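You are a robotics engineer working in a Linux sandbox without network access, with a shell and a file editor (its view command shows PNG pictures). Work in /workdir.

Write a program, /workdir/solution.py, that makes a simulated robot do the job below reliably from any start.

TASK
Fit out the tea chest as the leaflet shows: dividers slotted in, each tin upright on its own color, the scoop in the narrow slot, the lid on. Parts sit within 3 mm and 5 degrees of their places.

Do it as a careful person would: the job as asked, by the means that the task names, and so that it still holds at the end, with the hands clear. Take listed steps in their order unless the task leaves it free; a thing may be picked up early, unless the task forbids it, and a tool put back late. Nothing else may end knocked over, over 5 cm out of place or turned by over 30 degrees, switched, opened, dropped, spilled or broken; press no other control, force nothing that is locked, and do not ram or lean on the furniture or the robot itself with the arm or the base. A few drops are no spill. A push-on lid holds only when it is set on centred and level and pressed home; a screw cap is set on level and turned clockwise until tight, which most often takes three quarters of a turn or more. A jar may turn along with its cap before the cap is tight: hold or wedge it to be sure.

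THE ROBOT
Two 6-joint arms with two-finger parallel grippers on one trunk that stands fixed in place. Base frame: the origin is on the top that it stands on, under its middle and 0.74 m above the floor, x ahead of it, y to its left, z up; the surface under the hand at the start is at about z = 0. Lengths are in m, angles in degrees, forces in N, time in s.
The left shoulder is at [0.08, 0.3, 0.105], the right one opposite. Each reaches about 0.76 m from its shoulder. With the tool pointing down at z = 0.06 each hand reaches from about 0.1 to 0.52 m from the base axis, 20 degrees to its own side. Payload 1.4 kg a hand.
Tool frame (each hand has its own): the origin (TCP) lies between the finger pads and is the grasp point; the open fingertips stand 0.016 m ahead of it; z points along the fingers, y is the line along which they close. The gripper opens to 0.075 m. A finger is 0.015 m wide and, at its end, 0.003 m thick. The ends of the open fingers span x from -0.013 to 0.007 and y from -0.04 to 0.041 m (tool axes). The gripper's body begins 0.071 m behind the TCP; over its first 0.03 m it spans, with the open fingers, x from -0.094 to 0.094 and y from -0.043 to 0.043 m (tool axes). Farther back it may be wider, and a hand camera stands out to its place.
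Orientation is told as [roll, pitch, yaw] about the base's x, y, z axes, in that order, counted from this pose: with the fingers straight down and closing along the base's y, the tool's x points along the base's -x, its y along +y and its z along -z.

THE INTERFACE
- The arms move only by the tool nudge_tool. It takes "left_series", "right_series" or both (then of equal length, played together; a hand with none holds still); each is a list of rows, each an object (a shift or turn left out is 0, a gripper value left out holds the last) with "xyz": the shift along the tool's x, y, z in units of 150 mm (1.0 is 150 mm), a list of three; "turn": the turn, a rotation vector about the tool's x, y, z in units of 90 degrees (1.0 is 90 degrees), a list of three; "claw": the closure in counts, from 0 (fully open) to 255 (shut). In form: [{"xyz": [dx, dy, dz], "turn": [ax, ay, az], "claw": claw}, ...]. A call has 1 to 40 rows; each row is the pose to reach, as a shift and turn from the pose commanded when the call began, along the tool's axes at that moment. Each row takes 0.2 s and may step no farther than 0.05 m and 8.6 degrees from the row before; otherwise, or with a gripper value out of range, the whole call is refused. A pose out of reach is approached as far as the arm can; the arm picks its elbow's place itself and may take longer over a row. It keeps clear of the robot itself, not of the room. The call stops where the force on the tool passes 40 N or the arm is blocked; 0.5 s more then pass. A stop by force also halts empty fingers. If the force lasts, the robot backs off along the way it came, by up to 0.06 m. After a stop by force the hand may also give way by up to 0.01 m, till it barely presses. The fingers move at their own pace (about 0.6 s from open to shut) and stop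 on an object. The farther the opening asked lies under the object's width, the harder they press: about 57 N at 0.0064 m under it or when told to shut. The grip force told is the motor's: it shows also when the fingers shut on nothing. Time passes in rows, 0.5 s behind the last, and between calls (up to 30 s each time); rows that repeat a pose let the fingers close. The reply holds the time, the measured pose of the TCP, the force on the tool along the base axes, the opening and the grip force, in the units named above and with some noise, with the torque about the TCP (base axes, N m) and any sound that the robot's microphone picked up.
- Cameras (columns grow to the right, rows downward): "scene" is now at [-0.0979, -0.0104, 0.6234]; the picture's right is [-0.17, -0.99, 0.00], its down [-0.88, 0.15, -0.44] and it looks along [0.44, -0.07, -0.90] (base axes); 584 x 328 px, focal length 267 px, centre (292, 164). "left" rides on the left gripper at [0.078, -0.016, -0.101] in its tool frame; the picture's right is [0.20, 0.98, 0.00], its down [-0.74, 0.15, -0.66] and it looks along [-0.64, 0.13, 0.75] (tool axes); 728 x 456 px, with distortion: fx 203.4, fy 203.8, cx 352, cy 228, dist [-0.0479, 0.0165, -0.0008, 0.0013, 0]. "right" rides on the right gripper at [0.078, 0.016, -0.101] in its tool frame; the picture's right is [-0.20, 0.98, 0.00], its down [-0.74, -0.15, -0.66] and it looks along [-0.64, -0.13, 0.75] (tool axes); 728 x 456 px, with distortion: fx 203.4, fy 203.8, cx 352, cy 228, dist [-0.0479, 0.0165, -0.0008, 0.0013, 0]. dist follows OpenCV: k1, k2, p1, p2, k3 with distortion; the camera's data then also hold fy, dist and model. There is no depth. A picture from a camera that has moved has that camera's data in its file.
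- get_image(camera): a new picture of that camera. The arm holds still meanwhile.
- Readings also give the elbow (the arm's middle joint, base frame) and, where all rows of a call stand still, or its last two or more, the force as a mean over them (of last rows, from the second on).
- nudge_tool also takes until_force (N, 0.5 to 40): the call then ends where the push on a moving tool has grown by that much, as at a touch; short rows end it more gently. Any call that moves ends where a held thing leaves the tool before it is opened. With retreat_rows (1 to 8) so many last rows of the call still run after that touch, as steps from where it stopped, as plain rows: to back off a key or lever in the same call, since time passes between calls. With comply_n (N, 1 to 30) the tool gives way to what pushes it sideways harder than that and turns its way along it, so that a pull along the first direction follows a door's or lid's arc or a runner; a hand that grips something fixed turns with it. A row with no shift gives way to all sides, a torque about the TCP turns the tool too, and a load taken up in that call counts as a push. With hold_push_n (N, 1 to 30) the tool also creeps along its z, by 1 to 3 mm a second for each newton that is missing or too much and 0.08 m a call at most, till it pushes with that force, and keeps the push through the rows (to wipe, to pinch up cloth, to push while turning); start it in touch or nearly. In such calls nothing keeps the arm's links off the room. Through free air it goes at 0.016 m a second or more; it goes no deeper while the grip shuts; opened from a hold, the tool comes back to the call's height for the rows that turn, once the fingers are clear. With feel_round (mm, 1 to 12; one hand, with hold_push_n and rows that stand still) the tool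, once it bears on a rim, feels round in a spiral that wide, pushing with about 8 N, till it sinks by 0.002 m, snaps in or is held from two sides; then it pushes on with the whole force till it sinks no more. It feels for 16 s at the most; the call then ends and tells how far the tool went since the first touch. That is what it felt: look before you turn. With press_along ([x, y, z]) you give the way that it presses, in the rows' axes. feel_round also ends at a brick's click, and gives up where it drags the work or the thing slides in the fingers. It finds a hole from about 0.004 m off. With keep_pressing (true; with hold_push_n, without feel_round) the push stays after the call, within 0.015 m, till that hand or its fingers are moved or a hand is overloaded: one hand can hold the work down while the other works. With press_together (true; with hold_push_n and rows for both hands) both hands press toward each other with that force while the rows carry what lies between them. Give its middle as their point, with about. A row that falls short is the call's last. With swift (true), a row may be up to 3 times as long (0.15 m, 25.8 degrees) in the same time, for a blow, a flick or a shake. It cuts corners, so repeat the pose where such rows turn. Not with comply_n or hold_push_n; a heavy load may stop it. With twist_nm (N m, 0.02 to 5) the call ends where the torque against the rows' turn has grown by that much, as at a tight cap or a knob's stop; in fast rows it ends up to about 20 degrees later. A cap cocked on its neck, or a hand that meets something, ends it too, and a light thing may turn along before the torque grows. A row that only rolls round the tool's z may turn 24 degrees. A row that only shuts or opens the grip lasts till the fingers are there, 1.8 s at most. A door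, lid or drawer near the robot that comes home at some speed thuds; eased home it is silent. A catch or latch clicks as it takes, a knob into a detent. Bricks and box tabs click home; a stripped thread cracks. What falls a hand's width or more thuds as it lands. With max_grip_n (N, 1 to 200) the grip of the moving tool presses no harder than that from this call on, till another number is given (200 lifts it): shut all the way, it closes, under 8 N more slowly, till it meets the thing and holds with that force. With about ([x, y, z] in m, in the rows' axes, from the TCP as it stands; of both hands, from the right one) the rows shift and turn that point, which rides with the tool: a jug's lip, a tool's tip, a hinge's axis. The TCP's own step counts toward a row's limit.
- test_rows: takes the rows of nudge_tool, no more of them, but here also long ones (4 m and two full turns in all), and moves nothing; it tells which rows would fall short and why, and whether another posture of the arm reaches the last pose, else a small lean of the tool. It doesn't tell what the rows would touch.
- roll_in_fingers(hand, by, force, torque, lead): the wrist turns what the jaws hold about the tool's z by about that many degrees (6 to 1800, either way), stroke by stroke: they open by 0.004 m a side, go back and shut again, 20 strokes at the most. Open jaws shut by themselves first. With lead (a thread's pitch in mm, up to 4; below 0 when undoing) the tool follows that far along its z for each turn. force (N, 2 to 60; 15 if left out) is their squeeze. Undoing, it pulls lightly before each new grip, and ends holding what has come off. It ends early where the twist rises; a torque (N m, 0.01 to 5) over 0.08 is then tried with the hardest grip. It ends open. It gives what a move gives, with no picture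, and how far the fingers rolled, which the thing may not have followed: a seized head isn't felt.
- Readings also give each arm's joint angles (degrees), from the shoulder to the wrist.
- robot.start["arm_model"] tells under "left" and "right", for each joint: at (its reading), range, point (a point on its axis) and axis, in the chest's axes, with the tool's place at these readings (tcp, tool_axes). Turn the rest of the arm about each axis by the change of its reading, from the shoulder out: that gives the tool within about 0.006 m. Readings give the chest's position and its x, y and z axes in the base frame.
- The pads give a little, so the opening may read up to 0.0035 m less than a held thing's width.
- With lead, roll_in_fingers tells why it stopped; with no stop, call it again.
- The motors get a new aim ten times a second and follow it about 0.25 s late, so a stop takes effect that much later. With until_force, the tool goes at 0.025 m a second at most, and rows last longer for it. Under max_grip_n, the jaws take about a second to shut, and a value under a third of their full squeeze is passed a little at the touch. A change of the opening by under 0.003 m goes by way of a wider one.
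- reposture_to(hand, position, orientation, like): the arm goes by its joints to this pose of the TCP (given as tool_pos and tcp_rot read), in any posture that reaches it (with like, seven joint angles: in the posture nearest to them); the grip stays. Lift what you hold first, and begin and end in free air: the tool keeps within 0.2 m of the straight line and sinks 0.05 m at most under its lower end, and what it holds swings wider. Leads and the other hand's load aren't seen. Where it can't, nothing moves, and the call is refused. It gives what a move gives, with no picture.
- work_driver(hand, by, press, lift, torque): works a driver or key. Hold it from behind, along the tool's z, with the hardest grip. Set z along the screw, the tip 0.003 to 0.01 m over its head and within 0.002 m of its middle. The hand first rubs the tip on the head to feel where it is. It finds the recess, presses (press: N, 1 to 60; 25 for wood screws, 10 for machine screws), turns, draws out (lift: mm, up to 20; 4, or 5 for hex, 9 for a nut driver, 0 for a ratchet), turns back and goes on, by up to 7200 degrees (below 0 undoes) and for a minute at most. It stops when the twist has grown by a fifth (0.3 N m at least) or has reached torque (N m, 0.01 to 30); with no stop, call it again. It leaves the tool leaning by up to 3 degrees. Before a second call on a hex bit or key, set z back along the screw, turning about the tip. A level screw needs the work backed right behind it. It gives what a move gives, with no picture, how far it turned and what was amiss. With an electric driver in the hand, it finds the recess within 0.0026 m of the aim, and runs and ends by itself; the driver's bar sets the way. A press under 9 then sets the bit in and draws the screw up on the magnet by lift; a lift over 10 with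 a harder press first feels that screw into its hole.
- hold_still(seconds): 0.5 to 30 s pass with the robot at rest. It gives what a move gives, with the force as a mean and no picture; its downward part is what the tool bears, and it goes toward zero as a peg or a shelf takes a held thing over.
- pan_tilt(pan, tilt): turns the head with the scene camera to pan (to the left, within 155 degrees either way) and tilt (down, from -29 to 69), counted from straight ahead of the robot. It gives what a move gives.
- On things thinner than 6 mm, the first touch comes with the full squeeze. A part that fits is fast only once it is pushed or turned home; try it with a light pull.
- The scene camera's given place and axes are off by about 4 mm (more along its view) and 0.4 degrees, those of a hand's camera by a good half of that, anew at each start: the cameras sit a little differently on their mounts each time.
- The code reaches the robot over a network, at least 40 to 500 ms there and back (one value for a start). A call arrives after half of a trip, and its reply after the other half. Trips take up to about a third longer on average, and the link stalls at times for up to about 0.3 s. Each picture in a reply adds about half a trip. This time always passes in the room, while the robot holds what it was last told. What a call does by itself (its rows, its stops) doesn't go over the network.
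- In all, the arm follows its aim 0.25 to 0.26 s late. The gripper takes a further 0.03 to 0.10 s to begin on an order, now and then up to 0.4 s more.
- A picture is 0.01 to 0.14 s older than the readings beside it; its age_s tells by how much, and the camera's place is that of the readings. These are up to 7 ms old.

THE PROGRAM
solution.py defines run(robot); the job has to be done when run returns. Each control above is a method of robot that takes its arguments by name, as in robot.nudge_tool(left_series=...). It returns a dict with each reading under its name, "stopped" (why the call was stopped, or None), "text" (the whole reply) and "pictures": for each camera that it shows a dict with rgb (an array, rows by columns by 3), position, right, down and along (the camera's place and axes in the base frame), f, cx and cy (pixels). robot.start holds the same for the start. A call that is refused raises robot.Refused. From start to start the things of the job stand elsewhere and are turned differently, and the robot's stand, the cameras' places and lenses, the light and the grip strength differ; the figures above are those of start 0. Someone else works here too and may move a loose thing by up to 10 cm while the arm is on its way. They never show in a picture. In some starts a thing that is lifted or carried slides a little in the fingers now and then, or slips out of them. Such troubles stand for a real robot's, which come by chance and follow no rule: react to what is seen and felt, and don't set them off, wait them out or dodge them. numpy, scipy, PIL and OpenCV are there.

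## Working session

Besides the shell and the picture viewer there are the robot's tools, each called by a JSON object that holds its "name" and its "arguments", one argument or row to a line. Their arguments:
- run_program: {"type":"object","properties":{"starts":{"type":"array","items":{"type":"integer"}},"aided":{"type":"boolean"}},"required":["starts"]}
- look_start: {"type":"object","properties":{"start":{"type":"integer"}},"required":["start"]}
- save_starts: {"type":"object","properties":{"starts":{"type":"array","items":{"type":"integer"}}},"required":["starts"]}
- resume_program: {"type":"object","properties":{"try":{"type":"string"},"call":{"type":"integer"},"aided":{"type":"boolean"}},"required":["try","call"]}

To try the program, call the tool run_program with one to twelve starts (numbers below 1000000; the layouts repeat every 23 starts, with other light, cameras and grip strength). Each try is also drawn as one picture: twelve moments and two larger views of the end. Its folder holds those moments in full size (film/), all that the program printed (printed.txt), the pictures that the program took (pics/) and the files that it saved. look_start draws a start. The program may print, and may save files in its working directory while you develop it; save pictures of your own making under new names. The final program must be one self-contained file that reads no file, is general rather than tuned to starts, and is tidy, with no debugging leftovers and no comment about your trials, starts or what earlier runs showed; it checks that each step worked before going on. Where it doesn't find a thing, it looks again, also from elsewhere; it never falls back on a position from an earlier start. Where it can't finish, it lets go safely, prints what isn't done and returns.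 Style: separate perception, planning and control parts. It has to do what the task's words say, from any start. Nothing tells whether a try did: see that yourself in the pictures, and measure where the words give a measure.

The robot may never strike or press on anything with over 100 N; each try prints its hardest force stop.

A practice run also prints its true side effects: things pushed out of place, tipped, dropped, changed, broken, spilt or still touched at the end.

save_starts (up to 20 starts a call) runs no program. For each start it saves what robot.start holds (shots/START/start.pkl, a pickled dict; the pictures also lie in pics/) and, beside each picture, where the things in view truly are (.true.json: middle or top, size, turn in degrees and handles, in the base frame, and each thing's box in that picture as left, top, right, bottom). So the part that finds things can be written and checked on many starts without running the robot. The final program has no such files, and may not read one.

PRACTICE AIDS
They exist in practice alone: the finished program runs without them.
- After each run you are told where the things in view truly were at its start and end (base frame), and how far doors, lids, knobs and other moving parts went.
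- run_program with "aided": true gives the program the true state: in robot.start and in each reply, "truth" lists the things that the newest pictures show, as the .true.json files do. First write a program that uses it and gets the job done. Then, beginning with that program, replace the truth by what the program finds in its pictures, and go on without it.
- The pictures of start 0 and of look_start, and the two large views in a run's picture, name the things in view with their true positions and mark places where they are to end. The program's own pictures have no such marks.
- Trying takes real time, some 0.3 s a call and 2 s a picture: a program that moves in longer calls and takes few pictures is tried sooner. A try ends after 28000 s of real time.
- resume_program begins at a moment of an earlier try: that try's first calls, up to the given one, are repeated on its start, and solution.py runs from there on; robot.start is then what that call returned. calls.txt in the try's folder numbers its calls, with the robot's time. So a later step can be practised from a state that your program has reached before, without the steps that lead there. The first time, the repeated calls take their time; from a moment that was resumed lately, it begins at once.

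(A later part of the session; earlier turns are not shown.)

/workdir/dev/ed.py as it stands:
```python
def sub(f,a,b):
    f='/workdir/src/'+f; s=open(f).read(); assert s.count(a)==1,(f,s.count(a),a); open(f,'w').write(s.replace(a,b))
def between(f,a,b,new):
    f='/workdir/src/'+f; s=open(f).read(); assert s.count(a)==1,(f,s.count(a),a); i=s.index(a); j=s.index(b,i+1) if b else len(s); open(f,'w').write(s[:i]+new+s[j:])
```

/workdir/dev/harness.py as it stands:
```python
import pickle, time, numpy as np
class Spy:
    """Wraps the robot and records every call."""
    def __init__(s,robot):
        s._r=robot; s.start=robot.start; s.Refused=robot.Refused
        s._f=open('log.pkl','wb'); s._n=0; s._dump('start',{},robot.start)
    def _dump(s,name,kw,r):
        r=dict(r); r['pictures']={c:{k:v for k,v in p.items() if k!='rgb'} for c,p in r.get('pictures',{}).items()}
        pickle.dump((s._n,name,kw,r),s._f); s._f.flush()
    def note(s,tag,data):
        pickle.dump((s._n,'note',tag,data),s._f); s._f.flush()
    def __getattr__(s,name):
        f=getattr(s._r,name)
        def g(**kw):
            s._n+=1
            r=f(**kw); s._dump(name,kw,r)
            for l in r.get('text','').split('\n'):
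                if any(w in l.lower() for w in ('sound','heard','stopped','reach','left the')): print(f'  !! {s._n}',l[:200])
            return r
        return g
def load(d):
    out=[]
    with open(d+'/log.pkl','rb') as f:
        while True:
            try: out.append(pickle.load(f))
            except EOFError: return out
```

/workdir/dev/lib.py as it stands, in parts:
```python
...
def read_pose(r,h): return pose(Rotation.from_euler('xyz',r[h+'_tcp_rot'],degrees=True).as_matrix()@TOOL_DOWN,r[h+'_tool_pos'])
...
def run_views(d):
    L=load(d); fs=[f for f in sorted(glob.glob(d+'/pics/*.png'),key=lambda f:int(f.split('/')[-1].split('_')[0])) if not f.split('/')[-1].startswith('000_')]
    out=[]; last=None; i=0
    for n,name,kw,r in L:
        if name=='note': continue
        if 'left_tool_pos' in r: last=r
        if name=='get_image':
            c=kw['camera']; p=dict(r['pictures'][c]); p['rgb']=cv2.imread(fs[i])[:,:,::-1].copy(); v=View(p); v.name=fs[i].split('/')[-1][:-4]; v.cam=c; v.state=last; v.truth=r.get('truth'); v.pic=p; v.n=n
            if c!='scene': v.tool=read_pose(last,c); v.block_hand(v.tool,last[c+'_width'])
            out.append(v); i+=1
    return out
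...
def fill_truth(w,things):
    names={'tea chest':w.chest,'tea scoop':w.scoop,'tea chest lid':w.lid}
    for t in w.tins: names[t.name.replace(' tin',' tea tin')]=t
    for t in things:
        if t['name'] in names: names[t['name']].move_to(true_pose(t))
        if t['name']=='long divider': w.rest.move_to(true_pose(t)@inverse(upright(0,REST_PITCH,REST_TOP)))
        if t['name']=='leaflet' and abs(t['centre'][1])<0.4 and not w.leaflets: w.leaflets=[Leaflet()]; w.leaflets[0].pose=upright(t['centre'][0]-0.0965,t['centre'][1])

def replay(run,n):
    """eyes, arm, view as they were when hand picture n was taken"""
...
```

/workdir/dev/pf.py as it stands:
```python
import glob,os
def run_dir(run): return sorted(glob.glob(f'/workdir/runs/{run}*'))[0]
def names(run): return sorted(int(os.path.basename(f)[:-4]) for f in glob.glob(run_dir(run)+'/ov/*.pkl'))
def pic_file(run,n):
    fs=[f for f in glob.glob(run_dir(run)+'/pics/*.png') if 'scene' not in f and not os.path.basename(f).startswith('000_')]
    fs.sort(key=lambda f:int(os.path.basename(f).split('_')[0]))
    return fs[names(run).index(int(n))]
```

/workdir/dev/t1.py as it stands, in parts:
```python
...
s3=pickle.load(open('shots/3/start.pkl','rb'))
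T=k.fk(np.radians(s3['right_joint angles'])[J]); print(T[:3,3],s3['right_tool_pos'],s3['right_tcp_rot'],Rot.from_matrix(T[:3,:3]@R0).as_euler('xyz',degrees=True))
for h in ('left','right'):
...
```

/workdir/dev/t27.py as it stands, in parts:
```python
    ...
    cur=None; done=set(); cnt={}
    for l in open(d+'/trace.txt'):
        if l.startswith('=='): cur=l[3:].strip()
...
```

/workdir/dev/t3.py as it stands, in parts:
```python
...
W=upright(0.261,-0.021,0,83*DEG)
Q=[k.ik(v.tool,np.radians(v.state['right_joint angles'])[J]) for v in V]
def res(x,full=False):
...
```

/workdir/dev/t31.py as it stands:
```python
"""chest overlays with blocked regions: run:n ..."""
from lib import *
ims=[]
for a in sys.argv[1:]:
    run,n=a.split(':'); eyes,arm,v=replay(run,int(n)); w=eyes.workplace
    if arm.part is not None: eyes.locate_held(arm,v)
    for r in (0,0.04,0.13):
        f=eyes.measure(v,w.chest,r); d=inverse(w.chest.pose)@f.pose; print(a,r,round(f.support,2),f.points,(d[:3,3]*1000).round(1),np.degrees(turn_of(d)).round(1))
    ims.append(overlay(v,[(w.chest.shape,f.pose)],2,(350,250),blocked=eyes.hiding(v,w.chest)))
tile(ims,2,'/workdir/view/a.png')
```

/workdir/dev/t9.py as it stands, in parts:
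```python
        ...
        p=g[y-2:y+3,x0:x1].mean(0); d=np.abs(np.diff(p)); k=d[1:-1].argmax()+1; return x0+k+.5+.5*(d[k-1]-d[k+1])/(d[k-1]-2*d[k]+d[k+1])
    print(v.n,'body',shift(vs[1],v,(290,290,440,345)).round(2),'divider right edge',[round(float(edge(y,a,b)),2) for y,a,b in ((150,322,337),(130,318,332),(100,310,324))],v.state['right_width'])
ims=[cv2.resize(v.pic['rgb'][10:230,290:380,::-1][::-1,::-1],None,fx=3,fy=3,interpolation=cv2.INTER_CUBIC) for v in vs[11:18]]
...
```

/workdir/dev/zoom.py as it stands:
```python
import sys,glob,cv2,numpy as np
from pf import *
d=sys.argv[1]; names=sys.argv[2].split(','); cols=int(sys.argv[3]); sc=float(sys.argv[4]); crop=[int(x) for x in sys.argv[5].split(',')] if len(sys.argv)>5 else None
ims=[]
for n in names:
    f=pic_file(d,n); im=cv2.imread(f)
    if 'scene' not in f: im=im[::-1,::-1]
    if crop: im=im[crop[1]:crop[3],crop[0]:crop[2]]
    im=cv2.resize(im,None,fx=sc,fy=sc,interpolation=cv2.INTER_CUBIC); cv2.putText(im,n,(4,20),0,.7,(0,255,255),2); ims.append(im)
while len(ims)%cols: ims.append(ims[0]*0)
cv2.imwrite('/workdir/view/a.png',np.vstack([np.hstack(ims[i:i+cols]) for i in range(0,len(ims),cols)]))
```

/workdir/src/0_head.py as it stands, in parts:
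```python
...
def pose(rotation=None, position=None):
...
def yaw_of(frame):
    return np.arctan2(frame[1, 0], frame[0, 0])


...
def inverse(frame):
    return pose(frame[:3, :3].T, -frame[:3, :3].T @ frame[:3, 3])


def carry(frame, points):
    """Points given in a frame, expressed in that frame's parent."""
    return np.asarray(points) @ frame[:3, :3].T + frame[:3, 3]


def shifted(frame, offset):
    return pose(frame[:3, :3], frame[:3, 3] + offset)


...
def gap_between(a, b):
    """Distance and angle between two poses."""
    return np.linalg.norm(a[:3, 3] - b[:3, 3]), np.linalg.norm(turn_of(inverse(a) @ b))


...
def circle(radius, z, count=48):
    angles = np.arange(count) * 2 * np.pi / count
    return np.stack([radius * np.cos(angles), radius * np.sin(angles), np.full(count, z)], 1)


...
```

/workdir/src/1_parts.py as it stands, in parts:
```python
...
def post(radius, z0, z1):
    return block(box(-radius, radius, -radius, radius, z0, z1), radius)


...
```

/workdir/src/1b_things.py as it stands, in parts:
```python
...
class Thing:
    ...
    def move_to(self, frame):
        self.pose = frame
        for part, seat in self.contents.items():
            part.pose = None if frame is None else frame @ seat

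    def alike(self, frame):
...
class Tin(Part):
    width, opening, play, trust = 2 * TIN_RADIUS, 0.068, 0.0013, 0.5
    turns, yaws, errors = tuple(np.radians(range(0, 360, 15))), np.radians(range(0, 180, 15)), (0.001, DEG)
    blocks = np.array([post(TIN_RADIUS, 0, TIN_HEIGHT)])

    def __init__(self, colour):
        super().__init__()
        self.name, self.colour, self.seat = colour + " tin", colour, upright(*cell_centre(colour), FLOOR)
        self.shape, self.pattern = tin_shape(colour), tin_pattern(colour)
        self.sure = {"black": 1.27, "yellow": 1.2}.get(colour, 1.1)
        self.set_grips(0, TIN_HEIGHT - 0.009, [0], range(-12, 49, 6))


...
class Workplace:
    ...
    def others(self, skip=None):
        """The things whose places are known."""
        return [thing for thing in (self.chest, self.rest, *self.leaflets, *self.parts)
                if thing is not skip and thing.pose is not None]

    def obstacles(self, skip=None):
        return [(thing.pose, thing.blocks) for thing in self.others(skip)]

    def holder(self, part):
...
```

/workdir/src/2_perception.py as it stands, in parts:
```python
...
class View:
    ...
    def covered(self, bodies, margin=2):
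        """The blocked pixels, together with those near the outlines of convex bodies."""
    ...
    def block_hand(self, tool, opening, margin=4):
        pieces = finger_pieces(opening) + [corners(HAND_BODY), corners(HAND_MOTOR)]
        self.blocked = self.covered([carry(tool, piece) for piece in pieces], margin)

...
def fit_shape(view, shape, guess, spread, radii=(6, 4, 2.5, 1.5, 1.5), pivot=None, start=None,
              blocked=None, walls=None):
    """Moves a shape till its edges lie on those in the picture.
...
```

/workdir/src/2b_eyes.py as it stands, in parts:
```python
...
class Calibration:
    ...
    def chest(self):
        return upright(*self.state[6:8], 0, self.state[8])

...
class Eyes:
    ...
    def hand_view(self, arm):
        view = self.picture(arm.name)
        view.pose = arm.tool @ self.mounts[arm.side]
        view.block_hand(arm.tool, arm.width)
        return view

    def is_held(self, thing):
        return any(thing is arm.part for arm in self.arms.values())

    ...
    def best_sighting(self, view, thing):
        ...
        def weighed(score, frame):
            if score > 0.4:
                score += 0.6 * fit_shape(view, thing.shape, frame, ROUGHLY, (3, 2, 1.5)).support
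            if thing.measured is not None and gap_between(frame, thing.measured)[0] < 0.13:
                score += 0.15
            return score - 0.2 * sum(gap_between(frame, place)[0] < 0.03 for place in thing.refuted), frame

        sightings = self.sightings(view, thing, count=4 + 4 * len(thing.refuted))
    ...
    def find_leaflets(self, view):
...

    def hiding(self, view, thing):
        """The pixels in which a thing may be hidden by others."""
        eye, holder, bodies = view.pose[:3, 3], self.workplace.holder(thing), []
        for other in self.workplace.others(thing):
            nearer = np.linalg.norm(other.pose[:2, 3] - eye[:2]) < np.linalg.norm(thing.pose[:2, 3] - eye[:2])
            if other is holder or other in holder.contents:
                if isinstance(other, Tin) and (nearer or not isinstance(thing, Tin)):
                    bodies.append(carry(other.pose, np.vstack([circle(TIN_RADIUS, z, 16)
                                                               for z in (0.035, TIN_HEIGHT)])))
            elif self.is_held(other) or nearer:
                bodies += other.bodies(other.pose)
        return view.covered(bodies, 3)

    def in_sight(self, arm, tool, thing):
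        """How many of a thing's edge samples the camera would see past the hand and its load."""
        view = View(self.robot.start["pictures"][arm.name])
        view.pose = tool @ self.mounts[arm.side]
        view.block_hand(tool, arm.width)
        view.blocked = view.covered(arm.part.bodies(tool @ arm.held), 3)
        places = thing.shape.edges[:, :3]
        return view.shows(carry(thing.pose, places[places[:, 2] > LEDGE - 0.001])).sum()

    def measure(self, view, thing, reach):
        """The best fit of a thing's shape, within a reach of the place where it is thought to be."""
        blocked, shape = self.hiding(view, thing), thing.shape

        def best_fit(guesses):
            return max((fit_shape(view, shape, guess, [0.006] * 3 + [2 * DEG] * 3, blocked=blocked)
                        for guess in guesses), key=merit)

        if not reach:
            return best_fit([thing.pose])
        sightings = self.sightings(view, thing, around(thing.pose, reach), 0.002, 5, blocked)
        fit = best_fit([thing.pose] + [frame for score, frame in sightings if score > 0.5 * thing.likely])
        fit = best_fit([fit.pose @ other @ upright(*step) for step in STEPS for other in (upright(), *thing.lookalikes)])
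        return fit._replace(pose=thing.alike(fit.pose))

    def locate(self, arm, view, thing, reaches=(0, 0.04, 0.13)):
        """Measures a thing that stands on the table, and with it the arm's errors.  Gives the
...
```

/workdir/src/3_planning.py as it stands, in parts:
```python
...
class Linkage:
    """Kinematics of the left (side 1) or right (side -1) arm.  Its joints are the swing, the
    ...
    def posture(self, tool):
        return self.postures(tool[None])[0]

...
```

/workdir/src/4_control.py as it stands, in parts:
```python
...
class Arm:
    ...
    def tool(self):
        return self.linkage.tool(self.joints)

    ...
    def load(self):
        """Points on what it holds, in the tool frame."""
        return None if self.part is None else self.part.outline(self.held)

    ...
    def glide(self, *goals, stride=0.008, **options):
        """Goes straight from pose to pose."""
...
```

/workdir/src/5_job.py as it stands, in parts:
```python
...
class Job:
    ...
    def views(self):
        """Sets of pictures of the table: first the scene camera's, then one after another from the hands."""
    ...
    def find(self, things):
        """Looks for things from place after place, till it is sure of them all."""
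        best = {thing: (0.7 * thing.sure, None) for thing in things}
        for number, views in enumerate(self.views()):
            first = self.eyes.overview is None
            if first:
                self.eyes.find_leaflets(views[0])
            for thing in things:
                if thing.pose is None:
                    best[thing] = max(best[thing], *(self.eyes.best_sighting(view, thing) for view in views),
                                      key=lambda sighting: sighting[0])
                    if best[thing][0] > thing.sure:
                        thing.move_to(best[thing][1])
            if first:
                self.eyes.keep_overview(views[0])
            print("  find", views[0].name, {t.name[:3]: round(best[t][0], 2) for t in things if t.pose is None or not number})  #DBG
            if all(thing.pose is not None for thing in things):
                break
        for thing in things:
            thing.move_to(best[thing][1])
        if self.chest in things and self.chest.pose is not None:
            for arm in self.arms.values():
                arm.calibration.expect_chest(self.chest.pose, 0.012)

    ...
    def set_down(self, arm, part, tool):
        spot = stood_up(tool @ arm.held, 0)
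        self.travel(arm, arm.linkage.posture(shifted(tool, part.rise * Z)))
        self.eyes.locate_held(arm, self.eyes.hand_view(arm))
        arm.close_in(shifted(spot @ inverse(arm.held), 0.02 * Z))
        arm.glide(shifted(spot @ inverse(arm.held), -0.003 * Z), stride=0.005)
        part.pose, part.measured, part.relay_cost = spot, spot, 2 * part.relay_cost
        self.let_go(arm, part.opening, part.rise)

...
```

View /workdir/runs/035_start69/film.png

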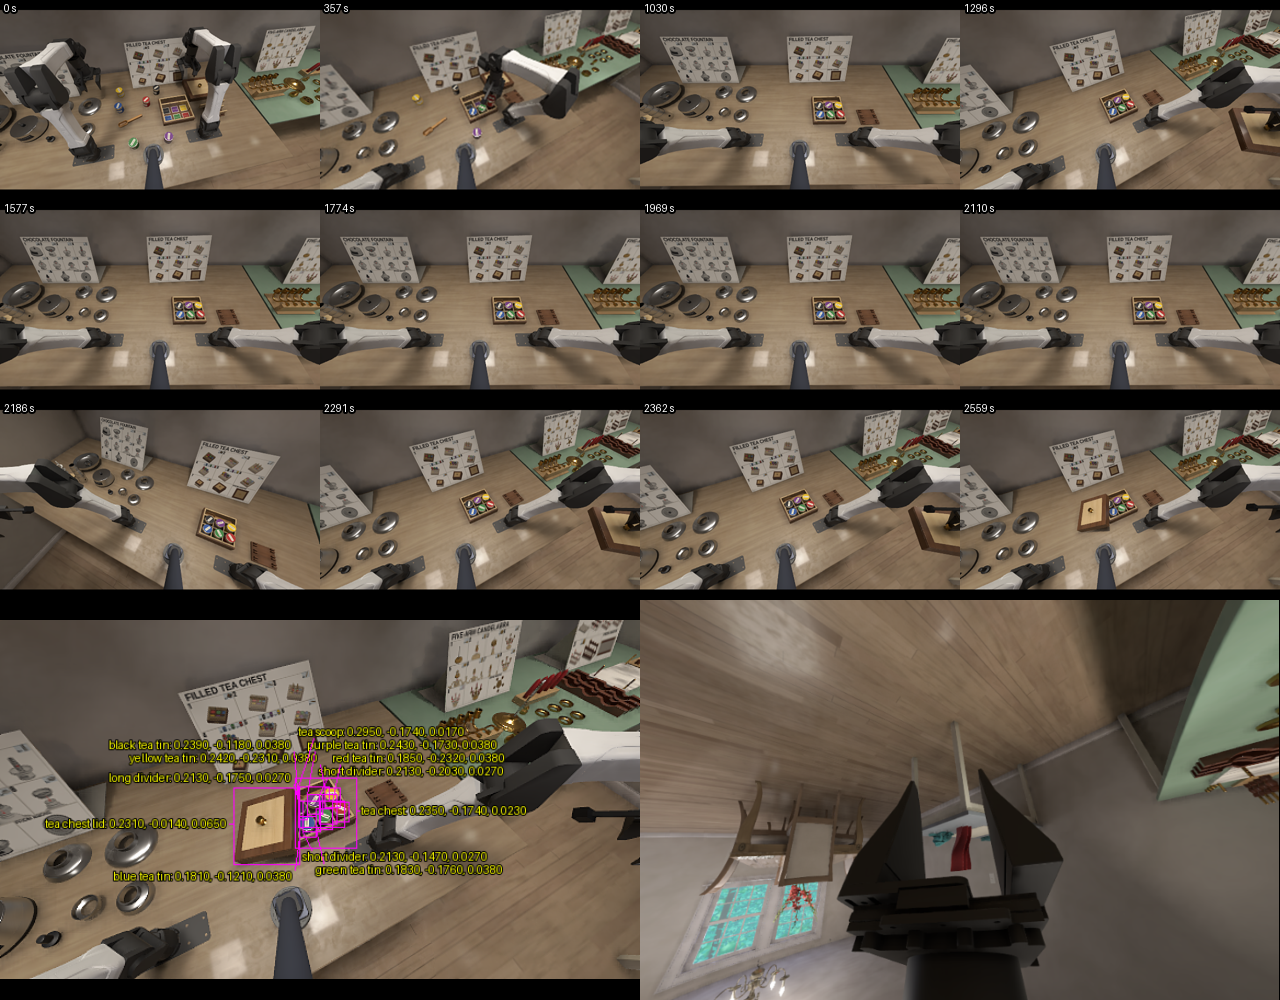

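```bash
cd /workdir/dev; python - <<'EOF'
from lib import *
for n,name,kw,r in load(run_dir('035_start69')):
    if n in (994,995,997,998,999,1001,1002) and name!='note' and 'right_tool_pos' in r: print(n,name,len(kw.get('right_series',[])),r['right_tool_pos'],r['right_tcp_rot'],r['right_contact_force'],r['right_joint angles'],r['right_width'])
eyes,arm,v=replay('035_start69',996); print(arm.held, arm.tool, np.degrees(arm.calibration.offsets))
EOF
python zoom.py 035_start69 996,1000 2 1.0
```

```text
994 nudge_tool 40 [0.4301, -0.1013, 0.2333] [2.0, -28.0, 30.4] [-0.3, -0.6, -0.7] [27.1, 23.2, 0.0, 52.5, 76.4, 86.5, -2.9] 0.0229
995 nudge_tool 17 [0.2664, -0.182, 0.1126] [2.4, -6.1, 29.6] [0.7, -0.8, 26.0] [28.2, -3.4, 0.0, 109.9, 67.4, 87.4, -1.4] 0.0229
997 nudge_tool 10 [0.2763, -0.1786, 0.1125] [0.2, -12.8, 30.6] [-1.3, -1.3, 5.5] [29.2, -7.5, 0.0, 113.6, 61.1, 89.6, -1.3] 0.0229
998 nudge_tool 4 [0.2677, -0.1824, 0.1217] [0.4, -9.9, 30.5] [-3.4, -2.8, -5.9] [29.3, -6.9, 0.0, 110.9, 66.0, 89.4, -1.2] 0.0229
999 nudge_tool 16 [0.2281, -0.0703, 0.1035] [-3.9, -15.2, 62.8] [0.6, 0.4, 7.4] [56.0, -2.0, 0.0, 110.8, 55.6, 92.1, -6.5] 0.0229
1001 nudge_tool 11 [0.2312, -0.0646, 0.0838] [-2.1, -30.6, 63.5] [-4.4, -12.2, 28.0] [53.6, -13.4, 0.0, 128.3, 34.5, 87.0, -8.6] 0.0227
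1002 nudge_tool 8 [0.2349, -0.0625, 0.0889] [-3.1, -32.4, 63.7] [-3.5, -9.0, 11.4] [53.6, -14.4, 0.0, 128.6, 33.3, 87.6, -8.5] 0.0227
[[-0.003  0.99  -0.14   0.007]
 [ 1.     0.003  0.002 -0.   ]
 [ 0.003 -0.14  -0.99   0.063]
 [ 0.     0.     0.     1.   ]] [[-0.862 -0.492  0.12   0.275]
 [-0.486  0.871  0.076 -0.181]
 [-0.141  0.007 -0.99   0.113]
 [ 0.     0.     0.     1.   ]] [ 0.411 -0.123 -0.203 -1.755  2.024  0.595]
```

```bash
cd /workdir/dev; python - <<'EOF'
from ed import *
sub('2b_eyes.py','''        view.block_hand(arm.tool, arm.width)
        return view
''','''        view.block_hand(arm.tool, arm.width)
        if arm.part is not None:
            arm.part.pose = arm.tool @ arm.held
        return view
''')
between('2b_eyes.py','''    def hiding(self''','''    def in_sight(''','''    def hiding(self, view, thing):
        """The pixels in which a thing may be hidden by others, apart from what stands in it."""
        eye, holder, bodies = view.pose[:3, 3], self.workplace.holder(thing), []
        for other in self.workplace.others(thing):
            nearer = np.linalg.norm(other.pose[:2, 3] - eye[:2]) < np.linalg.norm(thing.pose[:2, 3] - eye[:2])
            if other is holder or other in holder.contents:
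                if isinstance(other, Tin) and thing is not holder and (nearer or not isinstance(thing, Tin)):
                    bodies.append(carry(other.pose, Tin.upper_part))
            elif self.is_held(other) or nearer:
                bodies += other.bodies(other.pose)
        return view.covered(bodies, 3)

''')
sub('2b_eyes.py','''        blocked, shape = self.hiding(view, thing), thing.shape

        def best_fit(guesses):
            return max((fit_shape(view, shape, guess, [0.006] * 3 + [2 * DEG] * 3, blocked=blocked)
                        for guess in guesses), key=merit)
''','''        blocked, shape = self.hiding(view, thing), thing.shape
        tins = [carry(seat, Tin.upper_part) for part, seat in thing.contents.items() if isinstance(part, Tin)]

        def best_fit(guesses):
            return max((fit_shape(view, shape, guess, [0.006] * 3 + [2 * DEG] * 3,
                                  blocked=blocked | view.covered([carry(guess, tin) for tin in tins], 3))
                        for guess in guesses), key=merit)
''')
sub('1b_things.py','''    blocks = np.array([post(TIN_RADIUS, 0, TIN_HEIGHT)])
''','''    blocks = np.array([post(TIN_RADIUS, 0, TIN_HEIGHT)])
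    upper_part = np.vstack([circle(TIN_RADIUS, z, 16) for z in (0.035, TIN_HEIGHT)])
''')
sub('1b_things.py','''        return [(thing.pose, thing.blocks) for thing in self.others(skip)]
''','''        """Things count where they are known to be, or else where they were measured last."""
        things = (self.chest, self.rest, *self.leaflets, *self.parts)
        places = [(thing.measured if thing.pose is None else thing.pose, thing.blocks)
                  for thing in things if thing is not skip]
        return [(frame, blocks) for frame, blocks in places if frame is not None]
''')
sub('1b_things.py','''        for part, seat in self.contents.items():
            part.pose = None if frame is None else frame @ seat
''','''        for part, seat in self.contents.items():
            part.measured, part.pose = part.pose, None if frame is None else frame @ seat
''')
sub('2b_eyes.py','''            return score - 0.2 * sum(gap_between(frame, place)[0] < 0.03 for place in thing.refuted), frame
''','''            tries = sum(gap_between(frame, place)[0] < 0.03 for place in thing.refuted)
            return score - 0.2 * min(tries, 2), frame
''')
sub('5_job.py','''            first = self.eyes.overview is None
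            if first:
                self.eyes.find_leaflets(views[0])
''','''            if self.eyes.overview is None:
                self.eyes.find_leaflets(views[0])
''')
sub('5_job.py','''            if first:
                self.eyes.keep_overview''','''            if number == 0:
                self.eyes.keep_overview''')
sub('5_job.py','''        arm.glide(shifted(spot @ inverse(arm.held), -0.003 * Z), stride=0.005)''','''        arm.glide(shifted(spot @ inverse(arm.held), -0.003 * Z), stride=0.005, until_force=20)''')
EOF
python t31.py 035_start69:535 035_start74:284 035_start75:289 035_start75:489 035_start75:320 035_start74:295 | grep -v held; grep -n "measured" ../src/*.py
```

```text
035_start69:535 0 0.75 270 [4.1 1.3 1.2] [ 0.  -1.4 -0. ]
035_start69:535 0.04 0.73 316 [4.6 1.3 1.8] [-0.  -1.7 -0.1]
035_start69:535 0.13 0.73 316 [4.6 1.3 1.8] [-0.  -1.7 -0.1]
035_start74:284 0 0.28 134 [1.4 4.1 1.1] [ 2.8 -0.5 -0.2]
035_start74:284 0.04 0.79 376 [19.7  4.5  0. ] [ 0.1 -0.  -0.6]
035_start74:284 0.13 0.79 376 [19.7  4.5  0. ] [ 0.1 -0.  -0.6]
035_start75:289 0 0.3 140 [-6.2 -2.2 -0.4] [ 0.1  4.  -0.5]
035_start75:289 0.04 0.8 364 [-4.7 41.7  5.2] [ 0.4 -1.  -0.4]
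035_start75:289 0.13 0.8 364 [-4.7 41.7  5.2] [ 0.3 -1.  -0.4]
035_start75:489 0 0.96 136 [ 0.1 -2.3  0.1] [-0.1  0.3  0. ]
035_start75:489 0.04 0.95 146 [ 0.1 -2.1  0.3] [-0.1  0.3  0. ]
035_start75:489 0.13 0.95 146 [ 0.1 -2.1  0.3] [-0.1  0.3  0. ]
035_start75:320 0 0.27 105 [1.1 1.2 1.7] [ 3.7 -0.6  1.1]
035_start75:320 0.04 0.8 363 [  5.4 -36.2  -1.7] [-0.4  0.1  1.1]
035_start75:320 0.13 0.8 363 [  5.4 -36.2  -1.7] [-0.4  0.1  1.1]
035_start74:295 0 0.31 155 [2.8 5.5 3.5] [ 3.6 -1.4  1.5]
035_start74:295 0.04 0.75 378 [13.2  4.2 -0.1] [-0.  -0.   0.1]
035_start74:295 0.13 0.75 378 [13.2  4.2 -0.1] [-0.  -0.   0.1]
../src/1b_things.py:22:        self.measured = None      # where a hand's camera last found it
../src/1b_things.py:32:            part.measured, part.pose = part.pose, None if frame is None else frame @ seat
../src/1b_things.py:210:        """Things count where they are known to be, or else where they were measured last."""
../src/1b_things.py:212:        places = [(thing.measured if thing.pose is None else thing.pose, thing.blocks)
../src/2b_eyes.py:135:            if thing.measured is not None and gap_between(frame, thing.measured)[0] < 0.13:
../src/2b_eyes.py:233:        thing.measured, thing.refuted = thing.pose, []
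../src/4_control.py:96:                self.aim, self.aim_known = self.reading, "is now the measured" in reply["text"]
../src/5_job.py:138:        part.pose, part.measured, part.relay_cost = spot, spot, 2 * part.relay_cost
../src/5_job.py:155:        """Looks past the lid whether the chest still stands where the empty hand measured it."""
../src/5_job.py:248:                    part.pose = part.measured = stood_up(arm.tool @ arm.held, 0)
```

```bash
cd /workdir/dev; python - <<'EOF'
from ed import *
sub('1b_things.py','''            part.measured, part.pose = part.pose, None if frame is None else frame @ seat
''','''            part.pose = None if frame is None else frame @ seat
            part.measured = part.measured if frame is None else part.pose
''')
from lib import *
for run,ns in (('035_start75',(20,22,101,173,175,256,275,289,300,302,315,320,428,479)),('035_start74',(20,22,101,282,284))):
  for n in ns:
    try: eyes,arm,v=replay(run,n)
    except Exception: continue
    print(run,n,arm.name,'chest',(eyes.workplace.chest.pose[:2,3]*1000).round(),*[f"| {a.name} {np.degrees(a.calibration.offsets).round(1)} {(a.calibration.state[6:8]*1000).round()}" for a in eyes.arms.values()])
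EOF
```

```text
035_start75 20 right chest [ 291. -174.] | left [0. 0. 0. 0. 0. 0.] [ 291. -174.] | right [-0.   0.3  0.4  3.9 -0.9  0.1] [ 291. -174.]
035_start75 22 right chest [ 278. -171.] | left [0. 0. 0. 0. 0. 0.] [ 291. -174.] | right [-0.1  0.5  0.5  4.1 -0.4 -1.6] [ 278. -171.]
035_start75 101 right chest [ 275. -174.] | left [0. 0. 0. 0. 0. 0.] [ 291. -174.] | right [-0.  -0.4  1.6  3.7  0.1 -1.4] [ 274. -174.]
035_start75 173 right chest [ 274. -174.] | left [-0.  -0.2 -0.4 -2.6 -1.9  0.1] [ 291. -174.] | right [-0.   1.   0.4  4.  -0.  -1.7] [ 278. -174.]
035_start75 175 right chest [ 279. -173.] | left [-0.  -0.2 -0.4 -2.6 -1.9  0.1] [ 291. -174.] | right [-0.   0.9  0.5  4.2  0.  -1.6] [ 279. -173.]
035_start75 256 right chest [ 281. -173.] | left [-0.  -0.2 -0.4 -2.6 -1.9  0.1] [ 291. -174.] | right [-0.1  0.8  0.2  3.6  0.  -1.8] [ 281. -173.]
035_start75 275 right chest [ 278. -171.] | left [-0.  -0.2 -0.4 -2.6 -1.9  0.1] [ 291. -174.] | right [-0.1  0.7  0.5  3.9  0.1 -1.5] [ 278. -171.]
035_start75 289 left chest [ 278. -171.] | left [-0.  -0.1 -0.6 -3.3 -1.8  1.6] [ 291. -174.] | right [-0.1  0.7  0.6  3.9 -0.  -1.5] [ 278. -171.]
035_start75 300 left chest [ 294. -171.] | left [-0.  -0.1 -0.6 -3.3 -1.8  1.6] [ 294. -171.] | right [-0.1  0.7  0.6  3.9 -0.  -1.5] [ 294. -171.]
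035_start75 302 left chest [ 316. -172.] | left [-0.5  0.5 -1.2 -2.8 -2.   1.4] [ 316. -172.] | right [-0.1  0.7  0.6  3.9 -0.  -1.5] [ 294. -171.]
035_start75 315 left chest [ 317. -175.] | left [-0.5  0.8 -1.2 -3.2 -2.   1.6] [ 317. -174.] | right [-0.1  0.7  0.6  3.9 -0.  -1.5] [ 294. -171.]
035_start75 320 right chest [ 315. -174.] | left [-0.4  0.7 -1.  -3.3 -1.8  1.8] [ 316. -174.] | right [-0.1  0.7  0.6  3.9 -0.  -1.5] [ 294. -171.]
035_start75 428 right chest [ 278. -171.] | left [-0.4  0.7 -1.  -3.3 -1.8  1.8] [ 285. -168.] | right [-0.2  0.7  0.5  4.1 -0.2 -1.6] [ 278. -171.]
035_start75 479 right chest [ 280. -172.] | left [-0.4  0.4 -0.4 -3.6 -1.9  1.7] [ 285. -168.] | right [-0.2  1.   0.5  3.8  0.2 -1.8] [ 279. -171.]
035_start74 101 right chest [270.  10.] | left [0. 0. 0. 0. 0. 0.] [285.   9.] | right [-0.2  0.1  0.6  1.2  1.5  5.8] [270.  10.]
035_start74 284 right chest [291.  11.] | left [-0.3  0.2 -0.8 -2.9 -2.4  0.4] [291.  11.] | right [-0.2  0.   0.7  1.1  1.3  5.3] [271.   9.]
```

```bash
cd /workdir/dev; cat > t32.py <<'EOF'
"""swing error of each arm's frame, and the scene camera's errors"""
from lib import *
import re
for run in sys.argv[1:]:
    d=run_dir(run); L={n:r for n,name,kw,r in load(d) if name=='get_image'}; seen=set(); out={1:[],-1:[]}; sc=[]
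    for l in open(d+'/trace.txt'):
        m=re.match(r'\s+\[(\d+)\] (\w+ tin|lid|scoop|chest) r0 ',l)
        if not m or m.group(2) in seen: continue
        n=int(m.group(1)); name=m.group(2); seen.add(name); eyes,arm,v=replay(run,n); w=eyes.workplace
        th=[t for t in (w.chest,*w.parts) if t.name==name][0]; T=L[n]['truth']; T=T['things'] if isinstance(T,dict) else T
        t=[t for t in T if t['name']=={'lid':'tea chest lid','scoop':'tea scoop','chest':'tea chest'}.get(name,name.replace(' tin',' tea tin'))]
        if not t: continue
        c=np.array(t[0]['centre'][:2]); sc.append((th.pose[:2,3]-c)*1000)
        try: s=eyes.locate(arm,v,th)
        except Lost: continue
        a,b=th.pose[:2,3]-arm.linkage.base[:2],c-arm.linkage.base[:2]
        out[arm.side].append(f"{np.degrees(np.arctan2(a[1],a[0])-np.arctan2(b[1],b[0])):+.1f}/{(np.linalg.norm(a)-np.linalg.norm(b))*1000:+.0f}@{np.linalg.norm(b)*100:.0f}")
    print(run,'L',*out[1],'\n   R',*out[-1],'\n   scene',*[x.round().astype(int) for x in sc],file=sys.stderr)
EOF
python t32.py 034_start2 034_start3 035_start69 035_start70 035_start74 035_start75 >/dev/null
```

```text
034_start2 L -0.5/+0@54 
   R -0.4/+1@24 -0.4/-2@36 -0.2/-0@23 -0.9/-1@16 -0.5/+1@39 -0.4/+3@47 -0.2/+1@28 -0.6/+4@44 
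   scene [-1 -7] [-46 -64] [-1 -4] [9 3] [ 1 -3] [8 1] [ 5 -7] [ 3 -4] [-2 -9]
034_start3 L -0.1/+9@38 
   R -2.7/+9@21 -1.9/+3@36 -1.2/+10@42 -1.1/+11@38 -2.1/+1@31 -1.4/+5@50 -1.6/-2@39 +0.2/+16@44 
   scene [2 0] [ 9 15] [11 -6] [14 -5] [12 -5] [9 5] [20  5] [ 1 -1] [2 2]
035_start69 L +1.1/+6@27 +0.9/+13@39 
   R -1.4/+8@21 -1.3/+1@39 -1.1/+7@39 -1.0/+8@41 -2.5/+0@21 -0.7/+7@44 -0.2/+10@32 
   scene [-1  5] [-2  4] [1 4] [1 5] [11  1] [ 8 -2] [14  2] [7 7] [-4  7]
035_start70 L +1.1/+13@34 -0.9/+11@31 
   R 
   scene [-3 -1] [-3 -2]
035_start74 L +0.5/+13@44 +1.3/+15@34 +5.2/+7@15 +1.9/+15@32 +1.0/+17@47 +3.1/+11@21 
   R +0.5/-1@38 +0.2/-1@47 -0.4/-6@35 
   scene [10  1] [10 -1] [8 0] [10  7] [4 0] [16  8] [10  9] [2 6] [ 2 14]
035_start75 L +1.4/+10@49 +2.0/+16@40 
   R +2.5/-14@27 +5.0/-5@23 +2.1/-9@44 +2.9/-7@37 +1.5/-8@46 +2.7/+5@41 -1.3/-12@48 
   scene [-5  0] [-1  0] [-3 -1] [-14   2] [-25   0] [-14   2] [-15   5] [-28  -6] [-5  0]
```

```bash
cd /workdir/dev; cat > t33.py <<'EOF'
"""collect (reading, thing in tool, true pose) -> cal.pkl"""
from lib import *
import re
out={}
for run in sys.argv[1:]:
    d=run_dir(run); LL=load(d); L={n:r for n,name,kw,r in LL if name=='get_image'}; done=set(); start=LL[0][3]
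    for l in open(d+'/trace.txt'):
        m=re.match(r'\s+\[(\d+)\] (\w+ tin|lid|chest|divider rest) r0 ',l)
        if not m or int(m.group(1)) in done or int(m.group(1))>480: continue
        n=int(m.group(1)); name=m.group(2); done.add(n); eyes,arm,v=replay(run,n); w=eyes.workplace
        if name=='chest' and arm.tool[2,3]<0.1: continue
        th=[t for t in (w.chest,w.rest,*w.parts) if t.name==name][0]; T=L[n]['truth']; T=T['things'] if isinstance(T,dict) else T
        t=[t for t in T if t['name']=={'lid':'tea chest lid','chest':'tea chest'}.get(name,name.replace(' tin',' tea tin'))]
        if not t or t[0]['centre'][2]>0.035: continue
        if arm.part is not None: arm.part.pose=arm.tool@arm.held
        try: s=eyes.locate(arm,v,th)
        except Lost: continue
        home=arm.linkage.posture(read_pose(start,arm.name))
        out.setdefault((run,arm.side),[]).append(dict(n=n,name=name,reading=arm.reading,it=inverse(arm.tool)@s,xy=np.array(t[0]['centre'][:2]),yaw=t[0]['yaw']*DEG,home=home,load=arm.part and arm.part.name,errors=th.errors,expected=arm.calibration.chest))
pickle.dump(out,open('cal.pkl','wb'))
EOF
python t33.py 034_start2 034_start3 035_start69 035_start70 035_start74 035_start75 >/dev/null
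cat > t34.py <<'EOF'
from lib import *
from scipy.optimize import least_squares
for (run,side),S in pickle.load(open('cal.pkl','rb')).items():
    S=[s for s in S if s['load']!='lid']
    if len(S)<8: continue
    K=Linkage(side)
    def res(p):
        r=[]
        for s in S:
            T=shifted(K.tool(s['reading']+p[:6]),p[6:9])@s['it']
            yaw=(yaw_of(T)-s['yaw']+np.pi/2)%np.pi-np.pi/2 if 'tin' not in s['name'] else 0
            r.append([*(T[:2,3]-s['xy'])*1000,T[2,3]*1000,*T[:2,2]/DEG*3,yaw/DEG*2])
        return np.array(r)
    a=least_squares(lambda p:np.r_[res(np.r_[p,0,0,0]).ravel(),p/(3*DEG)],np.zeros(6)); b=least_squares(lambda p:np.r_[res(p).ravel(),p[:6]/(3*DEG)],np.zeros(9))
    h=S[0]['home']; c=K.tool(h)[:3,3]-K.tool(h+b.x[:6])[:3,3]
    print(run,side,len(S),'joints only rms',res(np.r_[a.x,0,0,0]).std(0).round(1),'| with base',res(b.x).std(0).round(1),np.degrees(b.x[:6]).round(1),'base',(b.x[6:]*1000).round(1),'cancel',(c*1000).round(1))
EOF
python t34.py
```

```text
034_start2 -1 63 joints only rms [1.  1.4 1.3 1.1 0.8 0.4] | with base [0.7 0.9 1.5 1.  0.8 0.4] [ 0.3 -0.3  0.   0.2  1.  -1.1] base [ 1.2  1.6 -1.5] cancel [ 1.2  1.8 -1.6]
034_start3 -1 59 joints only rms [4.  3.4 2.3 1.  0.8 0.5] | with base [0.8 0.8 1.1 0.7 1.  0.3] [ 0.2 -0.2  0.2 -2.8  2.  -4.5] base [-10.9   5.8   1.8] cancel [-1.9 15.4 -0.4]
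035_start69 -1 88 joints only rms [1.4 1.4 1.9 0.8 0.9 0.3] | with base [0.7 0.8 1.3 0.9 1.1 0.3] [ 0.9 -0.2  0.7 -2.2  2.5  0.7] base [-5.4  1.4  2.9] cancel [-6.5  1.2  2.8]
035_start69 1 10 joints only rms [0.4 1.9 3.5 0.9 0.9 0.5] | with base [0.8 0.6 2.9 0.8 1.  0.1] [-0.3  1.  -1.7 -0.6 -1.  -1.2] base [-9.7  0.  -3. ] cancel [-9.3 -0.1 -0.2]
035_start70 1 83 joints only rms [1.2 2.5 1.7 0.7 0.5 0.8] | with base [0.5 0.5 1.1 0.6 0.5 0.8] [-0.5 -0.3  0.4 -3.  -0.6  0.7] base [-10.9  -0.8   1.1] cancel [-5.9 -9.8  0.7]
035_start74 -1 25 joints only rms [2.  2.3 1.1 0.7 0.8 0.4] | with base [0.6 1.  1.  0.6 0.8 0.4] [ 0.3 -0.1 -0.4  2.3  1.2  5.8] base [ 6.3 -2.7 -4.9] cancel [ 8.  -2.3 -3.8]
035_start74 1 37 joints only rms [2.9 4.4 2.1 0.9 0.6 0.4] | with base [0.7 0.6 0.8 0.7 0.7 0.1] [-0.6 -0.2 -1.4 -1.7 -2.4  0.8] base [-13.5  -4.3  -6.3] cancel [-12.3  -3.6  -5.7]
035_start75 -1 64 joints only rms [5.  8.6 2.2 1.  1.3 0.8] | with base [0.8 1.3 2.  1.  0.8 0.4] [-0.1  0.2  0.4  5.  -0.3 -1.2] base [21.8 -0.2 -3.8] cancel [22.1  1.1 -2.4]
035_start75 1 13 joints only rms [1.8 3.2 3.3 1.3 0.4 0.9] | with base [0.7 0.6 1.6 1.2 0.6 0.2] [-0.8  0.1 -1.6 -2.1 -2.1  0.7] base [-17.2  -1.8  -5.1] cancel [-15.1  -1.7  -4.4]
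```

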